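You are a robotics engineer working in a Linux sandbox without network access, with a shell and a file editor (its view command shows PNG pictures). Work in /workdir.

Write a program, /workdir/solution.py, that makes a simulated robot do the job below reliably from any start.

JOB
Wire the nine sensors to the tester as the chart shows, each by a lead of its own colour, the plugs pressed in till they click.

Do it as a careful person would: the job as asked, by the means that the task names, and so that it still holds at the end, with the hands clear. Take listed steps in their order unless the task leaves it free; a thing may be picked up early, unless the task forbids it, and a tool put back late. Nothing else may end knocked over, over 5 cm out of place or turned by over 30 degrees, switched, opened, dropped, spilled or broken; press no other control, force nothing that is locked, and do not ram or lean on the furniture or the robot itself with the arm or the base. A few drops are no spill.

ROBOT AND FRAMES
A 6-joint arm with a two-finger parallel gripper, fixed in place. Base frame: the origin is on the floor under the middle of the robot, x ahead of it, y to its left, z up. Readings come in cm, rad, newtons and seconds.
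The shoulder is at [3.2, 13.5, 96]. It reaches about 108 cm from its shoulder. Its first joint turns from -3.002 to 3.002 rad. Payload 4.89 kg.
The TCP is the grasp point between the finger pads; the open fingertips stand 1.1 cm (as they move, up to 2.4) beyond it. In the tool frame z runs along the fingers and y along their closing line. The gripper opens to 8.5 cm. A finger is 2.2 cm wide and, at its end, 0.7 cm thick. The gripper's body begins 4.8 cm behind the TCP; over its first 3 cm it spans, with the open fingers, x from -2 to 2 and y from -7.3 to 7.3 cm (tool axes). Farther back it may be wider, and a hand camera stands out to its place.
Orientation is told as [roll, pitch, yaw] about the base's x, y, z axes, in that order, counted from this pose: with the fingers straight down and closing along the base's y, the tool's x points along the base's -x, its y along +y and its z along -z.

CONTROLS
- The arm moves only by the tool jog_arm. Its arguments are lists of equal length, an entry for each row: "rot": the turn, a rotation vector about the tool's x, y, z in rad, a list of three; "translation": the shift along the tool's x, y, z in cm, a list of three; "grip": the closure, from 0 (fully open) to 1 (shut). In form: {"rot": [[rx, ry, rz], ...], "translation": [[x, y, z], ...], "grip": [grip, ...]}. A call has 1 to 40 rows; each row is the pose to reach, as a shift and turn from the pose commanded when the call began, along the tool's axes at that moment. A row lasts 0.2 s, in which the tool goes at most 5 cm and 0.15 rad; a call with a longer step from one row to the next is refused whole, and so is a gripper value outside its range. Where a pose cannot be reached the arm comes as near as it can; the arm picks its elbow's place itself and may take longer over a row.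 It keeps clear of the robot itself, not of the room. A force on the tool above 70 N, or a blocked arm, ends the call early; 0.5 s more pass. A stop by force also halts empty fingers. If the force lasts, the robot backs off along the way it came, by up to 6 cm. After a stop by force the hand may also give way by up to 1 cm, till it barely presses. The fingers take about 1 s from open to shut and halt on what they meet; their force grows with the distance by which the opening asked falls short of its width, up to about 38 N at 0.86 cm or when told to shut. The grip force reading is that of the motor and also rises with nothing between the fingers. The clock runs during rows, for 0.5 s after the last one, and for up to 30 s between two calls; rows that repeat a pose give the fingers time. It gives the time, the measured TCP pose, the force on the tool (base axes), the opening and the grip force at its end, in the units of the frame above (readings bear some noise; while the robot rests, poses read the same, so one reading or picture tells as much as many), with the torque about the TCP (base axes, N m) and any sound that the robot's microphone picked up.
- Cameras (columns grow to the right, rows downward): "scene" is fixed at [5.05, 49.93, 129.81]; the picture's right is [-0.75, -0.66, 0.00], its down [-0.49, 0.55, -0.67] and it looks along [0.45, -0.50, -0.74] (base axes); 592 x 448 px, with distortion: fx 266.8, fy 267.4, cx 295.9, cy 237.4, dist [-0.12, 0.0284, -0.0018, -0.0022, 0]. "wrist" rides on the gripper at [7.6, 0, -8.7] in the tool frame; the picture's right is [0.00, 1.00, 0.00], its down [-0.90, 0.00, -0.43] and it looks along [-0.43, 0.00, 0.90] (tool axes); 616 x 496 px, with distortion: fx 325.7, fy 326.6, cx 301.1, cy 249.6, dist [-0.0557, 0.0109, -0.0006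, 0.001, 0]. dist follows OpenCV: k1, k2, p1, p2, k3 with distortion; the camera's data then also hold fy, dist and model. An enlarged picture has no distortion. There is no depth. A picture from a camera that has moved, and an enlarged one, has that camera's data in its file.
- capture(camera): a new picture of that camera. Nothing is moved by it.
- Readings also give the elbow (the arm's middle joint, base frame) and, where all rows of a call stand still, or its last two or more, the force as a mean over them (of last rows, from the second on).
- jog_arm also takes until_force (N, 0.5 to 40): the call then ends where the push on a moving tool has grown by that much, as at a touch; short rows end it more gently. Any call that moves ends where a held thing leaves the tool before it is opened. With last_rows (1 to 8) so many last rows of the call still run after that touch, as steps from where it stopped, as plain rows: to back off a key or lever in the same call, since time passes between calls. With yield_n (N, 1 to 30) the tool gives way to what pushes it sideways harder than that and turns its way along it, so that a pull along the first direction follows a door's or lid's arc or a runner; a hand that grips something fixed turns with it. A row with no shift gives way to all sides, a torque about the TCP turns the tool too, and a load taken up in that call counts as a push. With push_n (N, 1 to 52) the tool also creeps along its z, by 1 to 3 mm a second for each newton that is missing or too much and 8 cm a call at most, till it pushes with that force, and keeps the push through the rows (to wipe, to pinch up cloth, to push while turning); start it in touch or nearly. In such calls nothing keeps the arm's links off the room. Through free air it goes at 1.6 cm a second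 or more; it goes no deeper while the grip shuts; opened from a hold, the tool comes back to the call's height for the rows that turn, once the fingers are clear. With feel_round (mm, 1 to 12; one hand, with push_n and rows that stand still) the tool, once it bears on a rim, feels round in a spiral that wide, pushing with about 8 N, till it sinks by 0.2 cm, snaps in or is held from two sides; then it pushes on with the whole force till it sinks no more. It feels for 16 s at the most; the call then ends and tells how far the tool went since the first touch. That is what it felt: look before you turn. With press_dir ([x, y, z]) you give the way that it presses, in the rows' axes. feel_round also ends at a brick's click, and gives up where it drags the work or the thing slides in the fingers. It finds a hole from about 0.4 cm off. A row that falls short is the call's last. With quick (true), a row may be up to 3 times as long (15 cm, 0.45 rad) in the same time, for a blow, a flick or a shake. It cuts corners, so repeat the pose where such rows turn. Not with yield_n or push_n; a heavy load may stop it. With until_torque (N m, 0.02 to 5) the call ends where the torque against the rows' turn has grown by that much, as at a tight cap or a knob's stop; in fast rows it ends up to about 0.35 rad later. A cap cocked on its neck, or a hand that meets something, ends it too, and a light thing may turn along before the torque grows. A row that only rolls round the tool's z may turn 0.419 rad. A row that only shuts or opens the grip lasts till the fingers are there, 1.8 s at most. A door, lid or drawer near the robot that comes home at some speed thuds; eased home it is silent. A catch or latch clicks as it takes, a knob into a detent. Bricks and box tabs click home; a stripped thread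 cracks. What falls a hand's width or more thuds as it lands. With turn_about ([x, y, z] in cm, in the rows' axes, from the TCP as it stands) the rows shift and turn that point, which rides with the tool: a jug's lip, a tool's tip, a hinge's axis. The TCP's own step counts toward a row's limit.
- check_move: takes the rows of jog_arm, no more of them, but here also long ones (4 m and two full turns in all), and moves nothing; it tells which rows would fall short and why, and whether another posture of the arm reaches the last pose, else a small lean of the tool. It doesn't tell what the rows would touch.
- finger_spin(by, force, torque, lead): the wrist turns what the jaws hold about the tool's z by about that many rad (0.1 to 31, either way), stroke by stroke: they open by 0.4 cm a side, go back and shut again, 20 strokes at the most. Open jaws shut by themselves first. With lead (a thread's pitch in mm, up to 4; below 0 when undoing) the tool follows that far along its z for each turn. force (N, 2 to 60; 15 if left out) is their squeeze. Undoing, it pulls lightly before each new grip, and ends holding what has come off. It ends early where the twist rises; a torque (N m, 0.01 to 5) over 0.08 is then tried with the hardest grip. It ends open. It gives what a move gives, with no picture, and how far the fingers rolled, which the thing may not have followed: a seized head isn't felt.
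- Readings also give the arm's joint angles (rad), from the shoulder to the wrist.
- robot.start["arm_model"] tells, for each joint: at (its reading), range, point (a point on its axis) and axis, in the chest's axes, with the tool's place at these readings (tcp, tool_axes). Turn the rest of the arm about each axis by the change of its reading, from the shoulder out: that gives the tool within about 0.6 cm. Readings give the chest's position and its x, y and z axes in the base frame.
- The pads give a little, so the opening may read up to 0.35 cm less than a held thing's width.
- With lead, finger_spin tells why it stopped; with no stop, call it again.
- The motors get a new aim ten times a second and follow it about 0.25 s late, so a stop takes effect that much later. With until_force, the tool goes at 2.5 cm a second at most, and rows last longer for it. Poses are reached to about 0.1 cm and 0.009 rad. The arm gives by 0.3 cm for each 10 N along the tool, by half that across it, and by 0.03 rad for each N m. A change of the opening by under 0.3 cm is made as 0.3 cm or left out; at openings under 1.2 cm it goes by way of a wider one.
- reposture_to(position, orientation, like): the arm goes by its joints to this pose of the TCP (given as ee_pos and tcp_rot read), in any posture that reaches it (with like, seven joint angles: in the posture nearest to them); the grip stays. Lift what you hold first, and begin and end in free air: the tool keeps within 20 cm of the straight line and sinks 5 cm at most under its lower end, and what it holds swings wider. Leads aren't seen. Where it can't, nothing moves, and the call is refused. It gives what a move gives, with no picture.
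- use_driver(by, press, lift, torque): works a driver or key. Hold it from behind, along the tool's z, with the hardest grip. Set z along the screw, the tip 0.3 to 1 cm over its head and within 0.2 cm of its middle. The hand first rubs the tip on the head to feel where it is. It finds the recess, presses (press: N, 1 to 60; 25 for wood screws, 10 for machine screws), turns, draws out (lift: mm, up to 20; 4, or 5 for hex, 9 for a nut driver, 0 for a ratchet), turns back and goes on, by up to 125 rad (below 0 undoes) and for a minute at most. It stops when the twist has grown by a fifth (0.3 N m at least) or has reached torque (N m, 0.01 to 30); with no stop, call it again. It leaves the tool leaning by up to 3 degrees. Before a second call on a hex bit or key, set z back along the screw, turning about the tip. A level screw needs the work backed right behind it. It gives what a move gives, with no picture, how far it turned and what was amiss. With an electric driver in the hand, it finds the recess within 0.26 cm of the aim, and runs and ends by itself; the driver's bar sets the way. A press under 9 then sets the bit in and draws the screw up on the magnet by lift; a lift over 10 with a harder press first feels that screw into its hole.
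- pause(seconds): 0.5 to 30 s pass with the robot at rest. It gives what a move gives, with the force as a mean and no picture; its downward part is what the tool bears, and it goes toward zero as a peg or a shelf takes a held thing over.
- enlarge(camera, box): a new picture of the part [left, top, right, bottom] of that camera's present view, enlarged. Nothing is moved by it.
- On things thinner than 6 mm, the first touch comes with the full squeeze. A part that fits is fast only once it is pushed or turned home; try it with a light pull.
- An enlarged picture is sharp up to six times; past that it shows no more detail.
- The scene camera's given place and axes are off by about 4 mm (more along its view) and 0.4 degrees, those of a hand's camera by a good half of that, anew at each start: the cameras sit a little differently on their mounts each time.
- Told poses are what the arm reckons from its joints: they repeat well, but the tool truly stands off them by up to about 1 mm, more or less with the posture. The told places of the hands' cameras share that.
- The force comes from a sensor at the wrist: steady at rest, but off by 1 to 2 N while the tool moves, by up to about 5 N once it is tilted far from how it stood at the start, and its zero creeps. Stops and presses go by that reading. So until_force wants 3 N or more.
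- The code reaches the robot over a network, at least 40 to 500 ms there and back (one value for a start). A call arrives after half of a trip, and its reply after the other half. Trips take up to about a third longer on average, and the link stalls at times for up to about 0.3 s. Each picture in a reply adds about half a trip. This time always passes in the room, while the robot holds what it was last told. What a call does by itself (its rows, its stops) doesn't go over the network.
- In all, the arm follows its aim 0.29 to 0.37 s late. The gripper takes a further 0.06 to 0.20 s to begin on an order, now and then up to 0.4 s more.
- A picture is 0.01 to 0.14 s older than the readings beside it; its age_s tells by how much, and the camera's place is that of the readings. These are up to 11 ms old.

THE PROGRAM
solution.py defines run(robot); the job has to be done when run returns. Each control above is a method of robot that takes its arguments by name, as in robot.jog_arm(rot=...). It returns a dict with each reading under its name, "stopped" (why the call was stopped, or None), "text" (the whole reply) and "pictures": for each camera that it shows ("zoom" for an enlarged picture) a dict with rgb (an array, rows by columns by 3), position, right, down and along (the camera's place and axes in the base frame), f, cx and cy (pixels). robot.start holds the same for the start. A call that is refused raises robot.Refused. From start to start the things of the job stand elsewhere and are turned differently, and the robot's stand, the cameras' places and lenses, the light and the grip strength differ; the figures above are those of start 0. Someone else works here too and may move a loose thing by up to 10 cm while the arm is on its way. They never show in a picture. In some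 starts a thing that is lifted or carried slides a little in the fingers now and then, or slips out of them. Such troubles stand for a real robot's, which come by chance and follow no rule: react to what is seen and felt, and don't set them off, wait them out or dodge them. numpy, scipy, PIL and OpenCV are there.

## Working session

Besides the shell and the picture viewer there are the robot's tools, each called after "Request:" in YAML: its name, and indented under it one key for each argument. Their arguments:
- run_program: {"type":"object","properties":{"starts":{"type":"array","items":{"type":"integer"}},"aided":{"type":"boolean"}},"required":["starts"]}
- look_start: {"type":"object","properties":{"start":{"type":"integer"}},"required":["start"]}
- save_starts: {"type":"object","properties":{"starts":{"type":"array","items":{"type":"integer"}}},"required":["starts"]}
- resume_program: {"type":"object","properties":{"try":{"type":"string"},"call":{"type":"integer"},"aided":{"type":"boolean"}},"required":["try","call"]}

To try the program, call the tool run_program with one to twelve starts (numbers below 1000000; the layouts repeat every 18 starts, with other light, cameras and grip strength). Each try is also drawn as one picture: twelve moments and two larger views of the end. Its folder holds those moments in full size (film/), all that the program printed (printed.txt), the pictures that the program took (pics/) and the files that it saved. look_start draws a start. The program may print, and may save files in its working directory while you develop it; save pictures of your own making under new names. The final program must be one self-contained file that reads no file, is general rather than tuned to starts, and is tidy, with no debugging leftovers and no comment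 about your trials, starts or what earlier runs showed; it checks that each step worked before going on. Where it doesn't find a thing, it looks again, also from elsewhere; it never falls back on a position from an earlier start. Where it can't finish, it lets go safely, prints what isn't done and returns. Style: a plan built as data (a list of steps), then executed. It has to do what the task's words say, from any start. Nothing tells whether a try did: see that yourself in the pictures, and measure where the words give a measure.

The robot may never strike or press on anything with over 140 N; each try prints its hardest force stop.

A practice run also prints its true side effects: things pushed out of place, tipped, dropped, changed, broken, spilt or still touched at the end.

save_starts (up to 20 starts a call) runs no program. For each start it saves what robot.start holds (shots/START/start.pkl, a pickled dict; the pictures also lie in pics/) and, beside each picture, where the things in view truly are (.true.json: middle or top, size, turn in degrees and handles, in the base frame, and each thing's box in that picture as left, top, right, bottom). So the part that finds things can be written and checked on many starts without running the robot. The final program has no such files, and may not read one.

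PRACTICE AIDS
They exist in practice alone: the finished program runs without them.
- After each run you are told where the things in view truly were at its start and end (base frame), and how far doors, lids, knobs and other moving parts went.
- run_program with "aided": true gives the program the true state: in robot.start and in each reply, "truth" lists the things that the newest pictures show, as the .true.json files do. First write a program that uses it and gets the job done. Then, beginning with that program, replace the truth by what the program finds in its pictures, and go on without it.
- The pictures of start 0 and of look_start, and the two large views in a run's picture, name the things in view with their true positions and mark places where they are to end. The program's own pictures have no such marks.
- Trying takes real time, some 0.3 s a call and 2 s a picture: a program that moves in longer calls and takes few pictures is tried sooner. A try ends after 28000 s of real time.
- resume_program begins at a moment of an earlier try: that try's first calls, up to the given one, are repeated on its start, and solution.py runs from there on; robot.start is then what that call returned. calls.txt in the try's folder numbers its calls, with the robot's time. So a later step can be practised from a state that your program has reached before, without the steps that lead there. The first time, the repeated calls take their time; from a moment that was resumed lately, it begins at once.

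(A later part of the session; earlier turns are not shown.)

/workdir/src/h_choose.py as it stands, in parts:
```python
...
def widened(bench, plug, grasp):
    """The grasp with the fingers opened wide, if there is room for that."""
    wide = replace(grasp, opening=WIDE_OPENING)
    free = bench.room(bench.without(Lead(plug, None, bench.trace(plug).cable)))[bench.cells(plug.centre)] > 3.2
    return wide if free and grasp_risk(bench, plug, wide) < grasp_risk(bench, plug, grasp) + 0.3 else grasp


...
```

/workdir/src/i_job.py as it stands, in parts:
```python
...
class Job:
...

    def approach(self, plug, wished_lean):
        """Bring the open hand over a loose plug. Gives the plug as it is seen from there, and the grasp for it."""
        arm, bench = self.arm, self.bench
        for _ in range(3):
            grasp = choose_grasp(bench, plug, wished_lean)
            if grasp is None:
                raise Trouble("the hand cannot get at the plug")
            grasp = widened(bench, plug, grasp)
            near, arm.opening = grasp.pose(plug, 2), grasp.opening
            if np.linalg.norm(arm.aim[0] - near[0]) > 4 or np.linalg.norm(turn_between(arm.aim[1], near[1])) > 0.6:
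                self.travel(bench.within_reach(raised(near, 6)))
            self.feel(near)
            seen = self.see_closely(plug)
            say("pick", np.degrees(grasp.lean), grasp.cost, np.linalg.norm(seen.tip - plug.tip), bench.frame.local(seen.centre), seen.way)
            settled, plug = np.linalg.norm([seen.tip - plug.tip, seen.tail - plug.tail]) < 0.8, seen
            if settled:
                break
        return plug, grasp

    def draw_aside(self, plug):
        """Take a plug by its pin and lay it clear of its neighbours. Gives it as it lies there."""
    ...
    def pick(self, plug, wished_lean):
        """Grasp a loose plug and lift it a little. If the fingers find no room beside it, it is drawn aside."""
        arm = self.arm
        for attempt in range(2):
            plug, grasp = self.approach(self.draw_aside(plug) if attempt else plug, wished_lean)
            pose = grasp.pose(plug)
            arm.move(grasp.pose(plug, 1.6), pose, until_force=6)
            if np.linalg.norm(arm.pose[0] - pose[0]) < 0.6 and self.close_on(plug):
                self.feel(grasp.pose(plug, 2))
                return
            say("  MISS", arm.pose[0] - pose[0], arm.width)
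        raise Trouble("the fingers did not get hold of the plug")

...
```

```bash
cd /workdir && cat src/a_head.py src/f_arm.py src/g_cell.py; cat dev/build.sh dev/final.py
```

```text
"""Wire nine sensors to a tester with patch leads, as the chart behind the tester shows.

The wrist camera surveys the sockets and reads the chart. For each line of the chart the robot then
takes a lead of that colour by one plug, lays the other plug down in front of the sensors, presses the
first into the sensor, picks the second up and presses it into the tester.

Units are cm, rad and N. A pose is a pair (position, rotation matrix) in the base frame.
"""
import contextlib
import copy
import itertools
from dataclasses import dataclass, field, replace

import cv2
import numpy as np
from scipy import ndimage, optimize
from scipy.spatial.transform import Rotation

UP = np.array([0.0, 0.0, 1.0])
TOOL_DOWN = np.diag([-1.0, 1.0, -1.0])

# The things of the job.
COLOURS = ("red", "yellow", "blue")
ROW_COLOURS = {"sensor": COLOURS * 3, "tester": tuple(c for c in COLOURS for _ in range(3))}
ROW_LABELS = {"sensor": "123456789", "tester": "ABCDEFGHJ"}
ROW_HEIGHT = {"sensor": 6.7, "tester": 7.0}      # socket mouths above the bench
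EYE_RADIUS = {"sensor": 0.35, "tester": 0.7}     # uncoloured middle of a socket's coloured ring
PITCH = 4.0
BENCH_Z = 74.0
HALF_BODY = np.array([0.7, 0.7, 1.4])            # a plug's body; its z points to the pin
BODY_ROUNDING = 0.2
PIN = 1.0
BOOT = 1.0
CABLE = 29.0

# The hand.
PAD_CORNER = np.array([1.1, 0.0, 2.4])           # a fingertip's corner on the camera's side
BETWEEN_PADS = np.array([-0.5, 0.0, 2.3])        # where a held plug's centre usually is
FINGER = 0.7                                     # a fingertip's thickness
FULL_OPENING = 8.5


class Trouble(Exception):
    """A step did not work."""


class Missing(Trouble):
    """A thing was not found in a search of the whole bench."""


def unit(v):
    v = np.asarray(v, float)
    return v / np.linalg.norm(v, axis=-1, keepdims=True)


def turn(vector):
    return cv2.Rodrigues(np.asarray(vector, float))[0]


def turn_between(a, b):
    """The rotation vector, in the axes of a, that turns a into b."""
    return Rotation.from_matrix(a.T @ b).as_rotvec()


def heading(yaw):
    return np.array([np.cos(yaw), np.sin(yaw), 0.0])


def yaw_of(v):
    return float(np.arctan2(v[1], v[0]))


def wrap(angle):
    return (angle + np.pi) % (2 * np.pi) - np.pi


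def tool_axes(yaw, pitch=0.0, roll=0.0):
    return Rotation.from_euler("xyz", [roll, pitch, yaw]).as_matrix() @ TOOL_DOWN


# ---------------------------------------------------------------- the arm

class Linkage:
    """Where the arm's wrist and elbow are for a pose of the tool, in the posture that it starts in."""

    def __init__(self, reading):
        model = reading["arm_model"]
        point = np.array(model["point"]) + reading["chest position"]
        side = np.array(model["axis"][1])
        self.base = point[0]
        self.wrist_offset = (point[5] - point[0]) @ side
        self.upper_arm = np.linalg.norm(np.cross(point[3] - point[1], side))
        self.forearm = np.linalg.norm(np.cross(point[4] - point[3], side))
        self.wrist_link = abs((point[6] - point[5]) @ model["axis"][5])
        self.tool_link = abs((np.add(model["tcp"], reading["chest position"]) - point[5]) @ model["axis"][6])
        self.spin_limit = model["range"][6][1]

    def bearing(self, wrist):
        """The way the arm points when its wrist is at a place."""
        radius = np.linalg.norm((wrist - self.base)[:2])
        return yaw_of(wrist - self.base) - np.arcsin(min(self.wrist_offset / radius, 1.0))

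    def solve(self, pose):
        """Points along the wrist and forearm, or None if the pose is out of reach."""
        position, axes = pose
        wrist = position - self.tool_link * axes[:, 2]
        side = np.cross(UP, heading(self.bearing(wrist)))
        if np.linalg.norm((wrist - self.base)[:2]) < self.wrist_offset + 14 or abs(side @ axes[:, 2]) > 0.95:
            return None
        back = unit(np.cross(side, axes[:, 2]))
        bend = wrist + self.wrist_link * back
        end = bend - self.wrist_offset * side
        span = np.linalg.norm(end - self.base)
        spin = -np.arctan2(back @ axes[:, 1], back @ axes[:, 0])
        shortest = 22 if end[2] > self.base[2] else 31
        if not shortest < span < self.upper_arm + self.forearm - 1.0 or abs(spin) > self.spin_limit - 0.12:
            return None
        along = (end - self.base) / span
        share = (span ** 2 + self.upper_arm ** 2 - self.forearm ** 2) / (2 * span)
        elbow = self.base + share * along + np.sqrt(self.upper_arm ** 2 - share ** 2) * np.cross(along, side)
        if side @ axes[:, 2] < -0.8 and back @ unit(end - elbow) > -0.85:     # the hand folds against the forearm
            return None
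        return np.array([wrist, (wrist + bend) / 2, bend, (bend + end) / 2, end, (3 * end + elbow) / 4])

    def reaches(self, pose):
        return self.solve(pose) is not None

    def angles(self, pose):
        """Yaw, pitch and roll, with the yaw counted on from the arm's bearing so that it never wraps."""
        roll, pitch, yaw = Rotation.from_matrix(pose[1] @ TOOL_DOWN).as_euler("xyz")
        middle = self.bearing(pose[0] - self.tool_link * pose[1][:, 2])
        return np.array([middle + wrap(yaw - middle), pitch, roll])

    def rows(self, poses, step=4.5, swing=0.13, eased=False):
        """Poses from just after the first through the others, at most step and swing apart.

        Eased rows change their speed slowly, so that a hanging lead does not swing."""
        states = [np.concatenate([pose[0], self.angles(pose)]) for pose in poses]
        rows = states[:1]
        for start, goal in zip(states, states[1:]):
            change = np.abs(goal - start)
            angle = np.linalg.norm(change[3:]) + 0.6 * min(change[3], change[5])     # yaw and roll may add up
            count = max(np.linalg.norm(change[:3]) / step, angle / swing, 1)
            rows += list(np.linspace(start, goal, int(np.ceil(count)) + 1)[1:])
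        for span in (4, 5) if eased else ():
            padded = np.pad(rows, ((span - 1, span - 1), (0, 0)), "edge")
            rows = np.lib.stride_tricks.sliding_window_view(padded, span, axis=0).mean(-1)
        return [(row[:3], tool_axes(*row[3:])) for row in rows[1:]]


class Arm:
    """The robot's controls, in base-frame poses."""

    def __init__(self, robot):
        self.robot = robot
        self.linkage = Linkage(robot.start)
        self.mount = np.zeros(6)
        self.balance = white_balance(robot.start["pictures"]["wrist"]["rgb"])
        self.clicked = False
        self.latched = 0      # plugs that were heard to click in, less those heard to pop out
        self.note(robot.start)
        self.aim = self.pose
        self.opening = min(self.width, FULL_OPENING)

    def note(self, reading):
        self.reading = reading
        roll, pitch, yaw = reading["tcp_rot"]
        self.pose = np.array(reading["ee_pos"], float), tool_axes(yaw, pitch, roll)
        self.force = np.array(reading["ft_force"], float)
        self.width = reading["width"]
        heard = str(reading.get("heard")).replace("click", "snap")
        self.clicked |= "snap" in heard
        self.latched += heard.count("snap") - heard.count("pop")

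    def jog(self, poses, **options):
        """One call with a row for each pose. Tells whether it got to the last one."""
        position, axes = self.aim
        grip = float(np.clip(1 - self.opening / FULL_OPENING, 0, 1))
        try:
            self.note(self.robot.jog_arm(rot=[turn_between(axes, r).tolist() for _, r in poses],
                                         translation=[((p - position) @ axes).tolist() for p, _ in poses],
                                         grip=[grip] * len(poses), **options))
        except self.robot.Refused as refusal:
            raise Trouble(f"a move was refused ({refusal})") from refusal
        lag, twist = self.pose[0] - poses[-1][0], turn_between(poses[-1][1], self.pose[1])
        arrived = not self.reading["stopped"] and "out of reach" not in self.reading["text"]
        if not arrived or np.linalg.norm(lag) > 1.0 + 0.05 * np.linalg.norm(self.force):
            self.aim = self.pose
        elif np.linalg.norm(poses[-1][0] - position) > 3:
            self.aim = (poses[-1][0] + np.clip(lag / 3, -0.3, 0.3),
                        poses[-1][1] @ turn(np.clip(twist / 3, -0.008, 0.008)))
        else:
            self.aim = poses[-1]
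        return arrived

    def move(self, *goals, step=4.5, swing=0.13, eased=False, **options):
        """Go through the poses on straight lines. Tells whether it got to the last one."""
        poses = self.linkage.rows((self.aim, *goals), step, swing, eased)
        while poses:
            # Tilting shifts the force reading, so a call that stops on force may not tilt far.
            tilted = [axes[2] @ self.aim[1][2] < 0.8 and "until_force" in options for _, axes in poses[:40]]
            count = (tilted + [True]).index(True)
            if not self.jog(poses[:count], **options):
                return False
            del poses[:count]
        return True

    def set_opening(self, opening):
        self.opening = opening
        self.jog([self.aim])

    def look(self):
        return View(self.robot.capture(camera="wrist")["pictures"]["wrist"], self.mount, self.balance)

    def look_closely(self, point, size=240):
        """An enlarged wrist picture about a point."""
        start = self.robot.start
        roll, pitch, yaw = start["tcp_rot"]
        in_tool = (point - self.pose[0]) @ self.pose[1]
        middle = View(start["pictures"]["wrist"]).pixel(start["ee_pos"] + tool_axes(yaw, pitch, roll) @ in_tool)
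        half = np.array([0.5, 0.4]) * size
        middle = np.clip(middle, half, np.array(start["pictures"]["wrist"]["rgb"].shape[1::-1]) - half - 1)
        box = [int(edge) for edge in (*(middle - half), *(middle + half))]
        return View(self.robot.enlarge(camera="wrist", box=box)["pictures"]["zoom"], self.mount, self.balance)


# ---------------------------------------------------------------- what is where

CELL = 0.15            # the bench map's grain
ROW_BOX = {"sensor": np.array([[-2.5, -21.0, -7.0], [2.5, 21.0, -4.0]]),
           "tester": np.array([[-3.3, -20.0, -7.0], [3.3, 20.0, 0.0]])}
SENSOR_SECTION = np.array([[-1.3, -7.0], [1.3, 0.0]])
ARCHES_BOX = np.array([[-1.0, -20.0, 0.0], [12.0, 20.0, 14.0]])     # where the cables of wired leads may stand
LINK_RADII = np.array([5.8, 4.5, 5.8, 4.5, 5.8, 4.5])


def hand_spheres(opening):
    """The hand as spheres (x, y, z, radius) in the tool frame: its finger ends, and the rest."""
    ends, rest = [], []
    for side in (-1, 1):
        ends += [(x, side * (opening / 2 + 0.35), z, 0.35) for x in (-0.8, 0, 0.8) for z in (2.1, 1.3, 0.5)]
        ends += [(0, side * (opening / 2 + 0.7), z, 0.7) for z in (1.2, 0.3, -0.6)]
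        rest += [(0, side * y, z, r) for y, z, r in ((opening / 2 + 1.6, -2.4, 1.5), (opening / 4 + 3.6, -4.6, 1.4),
                                                     (5.4, -7.0, 1.3), (1.8, -5.5, 2.0), (2.2, -8.0, 2.0))]
        rest += [(x, side * 0.9, z, 0.6) for x, z in ((-4.95, -8.45), (-4.95, -11.5), (8.4, -8.6), (7.0, -9.3))]
        rest += [(x, side * 1.5, -10.2, 1.0) for x in (-2.5, 2.5)]
    rest += [(0, 0, -6.8, 2.0), (8.2, 0, -10, 1.6), (5.3, 0, -11.3, 1.0)]
    rest += [(0, 0, z, 3.9) for z in (-12.5, -15, -17.5, -20)]
    return np.array(ends), np.array(rest)


def box_distance(points, box):
    out = np.maximum(box[0] - points, points - box[1])
    return np.linalg.norm(np.maximum(out, 0), axis=-1) + np.minimum(out.max(-1), 0)


@dataclass
class Lead:
    """A loose lead, seen from one plug, with as much of its cable as could be followed."""
    plug: Plug
    mate: Plug | None
    cable: np.ndarray

    @property
    def curl(self):
        """From -1 to 1: whether the other end lies right or left of the way that the cable sets out."""
        end = self.mate.tail if self.mate else self.cable[-1]
        return float(np.clip((end - self.plug.tail) @ np.cross(self.plug.way, UP) / 2, -1, 1))

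    @property
    def coiled(self):
        return np.linalg.norm(self.cable - self.plug.tail, axis=1).max() < min(10.0, 0.3 * len(self.cable) - 2)

    @property
    def plugs(self):
        return [self.plug] + [self.mate] * (self.mate is not None)


class Bench:
    """The rack, the chart, the plugs that are in, and a map of the loose leads."""

    def __init__(self, linkage, rows, chart):
        self.linkage, self.rows, self.chart = linkage, rows, chart
        self.frame = rows["sensor"]
        self.seated = {}      # for each socket with a plug, the yaw of the hand that pressed it in
        self.loose = []
        self.marks = []       # (place, cost): where something did not work, or a plug was laid ready
        self.corner = np.array([-36.0, -66.0])
        back, left = np.meshgrid(np.arange(-36, 34, CELL), np.arange(-66, 66, CELL), indexing="ij")
        self.ground = self.place(back, left, 0.3)
        self.paint = np.zeros(back.shape, np.uint8)
        self.top = np.zeros(back.shape, np.uint8)

    def place(self, back, left, height):
        """The point that far behind and left of the middle sensor, and that high above the bench."""
        local = np.broadcast_arrays(back, left, height + BENCH_Z - self.frame.middle[2])
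        return self.frame.middle + np.stack(local, -1) @ self.frame.axes.T

    def socket(self, end):
        """The mouth of a socket, named by its row and its index."""
        return self.rows[end[0]].socket(end[1])

    def cells(self, points):
        index = np.round((self.frame.local(points)[..., :2] - self.corner) / CELL).astype(int)
        return tuple(np.moveaxis(np.clip(index, 0, np.array(self.top.shape) - 1), -1, 0))

    def distance(self, points):
        """From each point to the nearest thing that stands on the bench."""
        sheet = self.chart.local(points)
        gaps = [box_distance(row.local(points), ROW_BOX[kind]) for kind, row in self.rows.items()]
        back, left, height = np.moveaxis(self.frame.local(points), -1, 0)
        radius = np.hypot(back, left - PITCH * np.clip(np.round(left / PITCH), -4, 4))
        gaps += [box_distance(np.stack([radius, height], -1), SENSOR_SECTION), box_distance(sheet, CHART_BOX)]
        mouths = np.reshape([self.socket(end) for end in self.seated], (-1, 3))
        gaps += [box_distance(points[..., None, :] - mouths, np.outer([0, top], UP)).min(-1, initial=99) - half_width
                 for top, half_width in ((2.6, 0.9), (4.2, 0.4))]     # the seated plugs' bodies and boots
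        return np.min(gaps, 0)

    def clearance(self, pose, opening, fingers=True, arches=False):
        """The least gap between the robot and the bench or what stands on it; negative if out of reach."""
        links = self.linkage.solve(pose)
        if links is None:
            return -99.0
        ends, rest = hand_spheres(opening)
        spheres = np.vstack([ends, rest]) if fingers else rest
        points = np.vstack([pose[0] + spheres[:, :3] @ pose[1].T, links])
        gaps = np.minimum(self.distance(points), points[:, 2] - BENCH_Z)
        if arches and self.seated:
            gaps = np.minimum(gaps, box_distance(self.frame.local(points), ARCHES_BOX))
        return float(np.min(gaps - np.concatenate([spheres[:, 3], LINK_RADII])))

    def in_sight(self, view, points):
        """Which points on the bench a view shows steeply, and not behind the fingers, rack or chart."""
        slope = (view.position - points) / (view.position - points)[..., 2:]
        seen = above_fingers(view, points) & (np.linalg.norm(slope, axis=-1) < 1.45)
        for height in (0, 3, 6, 9, 12) if self.seated else (0, 3, 6):
            back, left, _ = np.moveaxis(self.frame.local(points + height * slope), -1, 0)
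            seen &= (back < -1.6) | (np.abs(left) > 18)
        sheet, eye = self.chart.local(points), self.chart.local(view.position)
        across = eye[0] + (sheet[..., 0] - eye[0]) * eye[2] / np.maximum(eye[2] - sheet[..., 2], 1e-3)
        return seen & ((sheet[..., 2] > 0) | (np.abs(across) > CHART_BOX[1, 0]))

    def update(self, view):
        """Replace what is known of the part of the bench that a view shows."""
        seen = self.in_sight(view, self.ground)
        pixels = view.pixel(self.ground[seen])
        green = np.zeros_like(self.top)
        green[seen] = sample(view.tint("green"), pixels) > 0.3
        known = cv2.findNonZero(self.top | cv2.morphologyEx(green, cv2.MORPH_OPEN, disc(5)))
        if known is not None:
            cv2.fillConvexPoly(self.top, cv2.convexHull(known), 1)
        red, yellow, blue = (sample(view.tint(colour), pixels) for colour in COLOURS)
        # A thin red cable blurs into the green and then looks brownish.
        self.paint[seen] = np.select([red > np.maximum(yellow - 0.4, -0.12), yellow > 0.25, blue > 0.1], [1, 2, 3])
        fresh = lying_plugs(view, self.in_sight)
        self.loose = fresh + [old for old in self.loose
                              if not self.in_sight(view, np.array([old.tip, old.tail])).all()
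                              and all(np.linalg.norm(old.centre - new.centre) > 1.2 for new in fresh)]

    def trace(self, plug):
        """Follow a loose plug's cable on the map."""
        paint = cv2.GaussianBlur(np.float32(self.paint == COLOURS.index(plug.colour) + 1), (0, 0), 1.2)
        kin = [other for other in self.loose if other.colour == plug.colour and other is not plug]
        bends = np.linspace(-0.7, 0.7, 15)
        points, yaw = [plug.tail], yaw_of(-plug.way)
        while len(points) < 2.2 * CABLE:
            for other in kin if len(points) > 1.5 * CABLE else ():
                if np.linalg.norm(other.tail - points[-1]) < 1.2:
                    return Lead(plug, other, np.array(points))
            ahead = points[-1] + np.array([np.outer([0.4, 0.8, 1.2], heading(yaw + bend)) for bend in bends])
            score = paint[self.cells(ahead)].mean(1) * (1 - 0.6 * bends ** 2)
            if score.max() < 0.08:
                break
            yaw += bends[score.argmax()]
            points.append(points[-1] + 0.5 * heading(yaw))
        beside = [other for other in kin if np.linalg.norm(other.tail - plug.tail) < 5 and other.way @ plug.way > 0.95]
        return Lead(plug, next(iter(beside), None), np.array(points))

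    def without(self, lead):
        """The map's paint with a lead taken away."""
        paint = self.paint.copy()
        for points, width in [(lead.cable, 1.3)] + [([plug.tail, plug.tip], 3.0) for plug in lead.plugs]:
            line = np.int32(self.cells(np.array(points))[::-1]).T
            cv2.polylines(paint, [line.copy()], False, 0, int(width / CELL))
        return paint

    def take(self, lead):
        self.paint = self.without(lead)
        self.loose = [plug for plug in self.loose if all(plug is not end for end in lead.plugs)]

    def mapped(self, plug):
        """Whether the map already has something of a plug's colour where it lies."""
        return self.paint[self.cells(plug.centre)] == COLOURS.index(plug.colour) + 1

    def bias(self, place):
        """A cost that steers a new attempt by what happened at a place before."""
        return sum(cost for mark, cost in self.marks if np.linalg.norm((mark - place)[:2]) < 3)

    def within_reach(self, pose):
        """The pose, drawn toward the bench's front as far as the arm needs, or else set more upright."""
        yaw, pitch, roll = self.linkage.angles(pose)
        poses = ((pose[0] - step * self.frame.axes[:, 0], axes)
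                 for axes in (pose[1], tool_axes(yaw, 0.8 * pitch, 0.8 * roll)) for step in np.arange(0, 45, 1.5))
        return next((p for p in poses if self.linkage.reaches(p)), pose)

    def room(self, paint):
        """For each cell, the distance to the nearest lead or edge."""
        return cv2.distanceTransform(np.uint8((self.top > 0) & (paint == 0)), cv2.DIST_L2, 5) * CELL

    def route(self, start, goal, opening):
        """Poses that lead from start to goal well clear of everything."""
        def free(way, arches):
            poses = self.linkage.rows([start, start, *way], 3, 0.2)
            poses = [pose for pose in poses[:-1][:4] if self.linkage.reaches(pose)] + poses[min(4, len(poses) - 1):]
            wanted = min(2.5, *(self.clearance(poses[k], opening, arches=arches) for k in (0, -1)))
            return all(self.clearance(pose, opening, arches=arches) > max(wanted, -20) - 0.15 for pose in poses)

        ways = [[goal]]
        for upright, inward, rise in itertools.product((False, True), (1.0, 0.85), (0, 5, 10, 16, 24)):
            level = max(start[0][2], goal[0][2]) + rise
            ways.append([(np.array([*(inward * pose[0][:2]), level]),
                          tool_axes(self.linkage.angles(pose)[0]) if upright else pose[1])
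                         for pose in (start, goal)] + [goal])
        for arches, way in itertools.product((True, False), ways):
            if free(way, False) and (not arches or free(way, True)):
                return way
        raise Trouble("no free way for the arm")


cd /workdir; cat src/*.py dev/log.py dev/say.py dev/${1:-tail}.py > solution.py; python3 dev/lint.py
import glob,re
s=''.join(open(f).read() for f in sorted(glob.glob('/workdir/src/*.py')))
s=''.join(l for l in s.splitlines(True) if not re.match(r'\s*(say|snap|say_mate)\(',l))
s=re.sub(r'\n{4,}','\n\n\n',s).rstrip()+'\n'
open('/workdir/solution.py','w').write(s)
```

```bash
cd /workdir && cat tmp/ed.py | head -20 && python3 - <<'E'
import re
p='/workdir/src/i_job.py'
s=open(p).read()
s=s.replace('''    def approach(self, plug, wished_lean):
''','''    def approach(self, plug, wished_lean, crowded):
''')
s=s.replace('''            grasp = widened(bench, plug, grasp)
''','''            grasp = grasp if crowded else widened(bench, plug, grasp)
''')
s=s.replace('''        for attempt in range(2):
            plug, grasp = self.approach(self.draw_aside(plug) if attempt else plug, wished_lean)
''','''        for crowded in (False, True):
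            plug, grasp = self.approach(self.draw_aside(plug) if crowded else plug, wished_lean, crowded)
''')
open(p,'w').write(s)
E
grep -n "approach(" src/*.py dev/*.py; sh dev/build.sh; time python3 dev/mock.py 5 0.05 1 2>&1 | tail -8; cat dev/tail.py
```

```text
import re
def sub(f,a,b,n=1):
    s=open(f).read(); assert s.count(a)>=1,(f,a); assert n==0 or s.count(a)==n,(f,a,s.count(a)); open(f,'w').write(s.replace(a,b))
def block(f,start,end,new):
    s=open(f).read(); i=s.index(start); j=s.index(end,i+1) if end else len(s); open(f,'w').write(s[:i]+new+s[j:])
src/i_job.py:226:    def approach(self, plug, wished_lean, crowded):
src/i_job.py:269:            plug, grasp = self.approach(self.draw_aside(plug) if crowded else plug, wished_lean, crowded)
[106] 8-E c-1: P60 -1.3 * y75/117 M<134>(20 0 t-20) X<136> !<136>is_in_the_way. U M<146>(20 0 t-20) P50/c2 y-131 -1.3 *
[171] 9-H c1: P60 -1.3 * <188>CLEAR -0.03 [ 0. -14. 1.] [-45. -30. -0.] <189>CLEAR -0.06 [ 0. -14. 1.] [-45. -30. -0.] <190>CLEAR -0.06 [ 0. -14. 1.] [-45. -30. -0.] y-90/-117 M<199>(20 -0 t-20) P50 y133/1 -1.3 *
[224] 2-D c1: P60 RG -1.3 * y-75/-117 M<266>(20 -0 t-20) P50 y-7/3 -1.3 *
[293] 7-C c1: P60 -1.3 * y-75/-125 M<321>(20 -0 t-20) P50 y-3/4 -1.3 *
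[346] 6-J c1: P60 -1.3 * <363>CLEAR -0.03 [ 0. -2. 1.] [-45. -30. -0.] <364>CLEAR -0.06 [ 0. -2. 1.] [-45. -30. -0.] <365>CLEAR -0.06 [ 0. -2. 1.] [-45. -30. -0.] y-90/-125 U M<374>(20 -0 t-20) P45/c2 y116 -1.3 *
[399] 1-B c1: P60 X<405> !<405>is_in_the_way.
[423] 1-B c1: P60 -1.3 * R y-75/-117 M<453>(20 -0 t-20) P50 y-6/3 X<463> !<463>is_in_the_way. M<478>(20 -0 t-20) P50 y-6/3 -1.3 *
[505] 4-A c-1: P60 -1.3 * <522>CLEAR -0.28 [-0. 2. 1.] [135. -30. 0.] <523>CLEAR -0.32 [-0. 2. 1.] [135. -30. -0.] <524>CLEAR -0.32 [-0. 2. 1.] [135. -30. -0.] y90/129 M<533>(20 0 t-20) P50 y-116 -1.3 -2.2 H16 <584>RISES s4:0.30 -1.3 * <595>CLEAR -0.09 [-0. 2. 1.] [135. -30. -0.] <596>CLEAR -0.12 [-0. 2. 1.] [135. -30. -0.] <597>CLEAR -0.12 [-0. 2. 1.] [135. -30. -0.] <624>RISES <626>PRINT All nine sensors are wired.  end ['626', '0', '9']
_run = run
_print = print
def print(*a):
    say('PRINT', *a)
def run(robot):
    import traceback
    robot = _R[0] = Logged(robot)
    try:
        _run(robot)
    except Exception:
        say(traceback.format_exc()[-600:])
        robot.capture(camera='wrist')
real	0m9.088s
user	0m9.071s
sys	0m0.179s
```

```bash
cd /workdir && mkdir -p bak/r048 && cp src/* bak/r048/ && sh dev/build.sh && tail -5 solution.py
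```

```text
    try:
        _run(robot)
    except Exception:
        say(traceback.format_exc()[-600:])
        robot.capture(camera='wrist')
```

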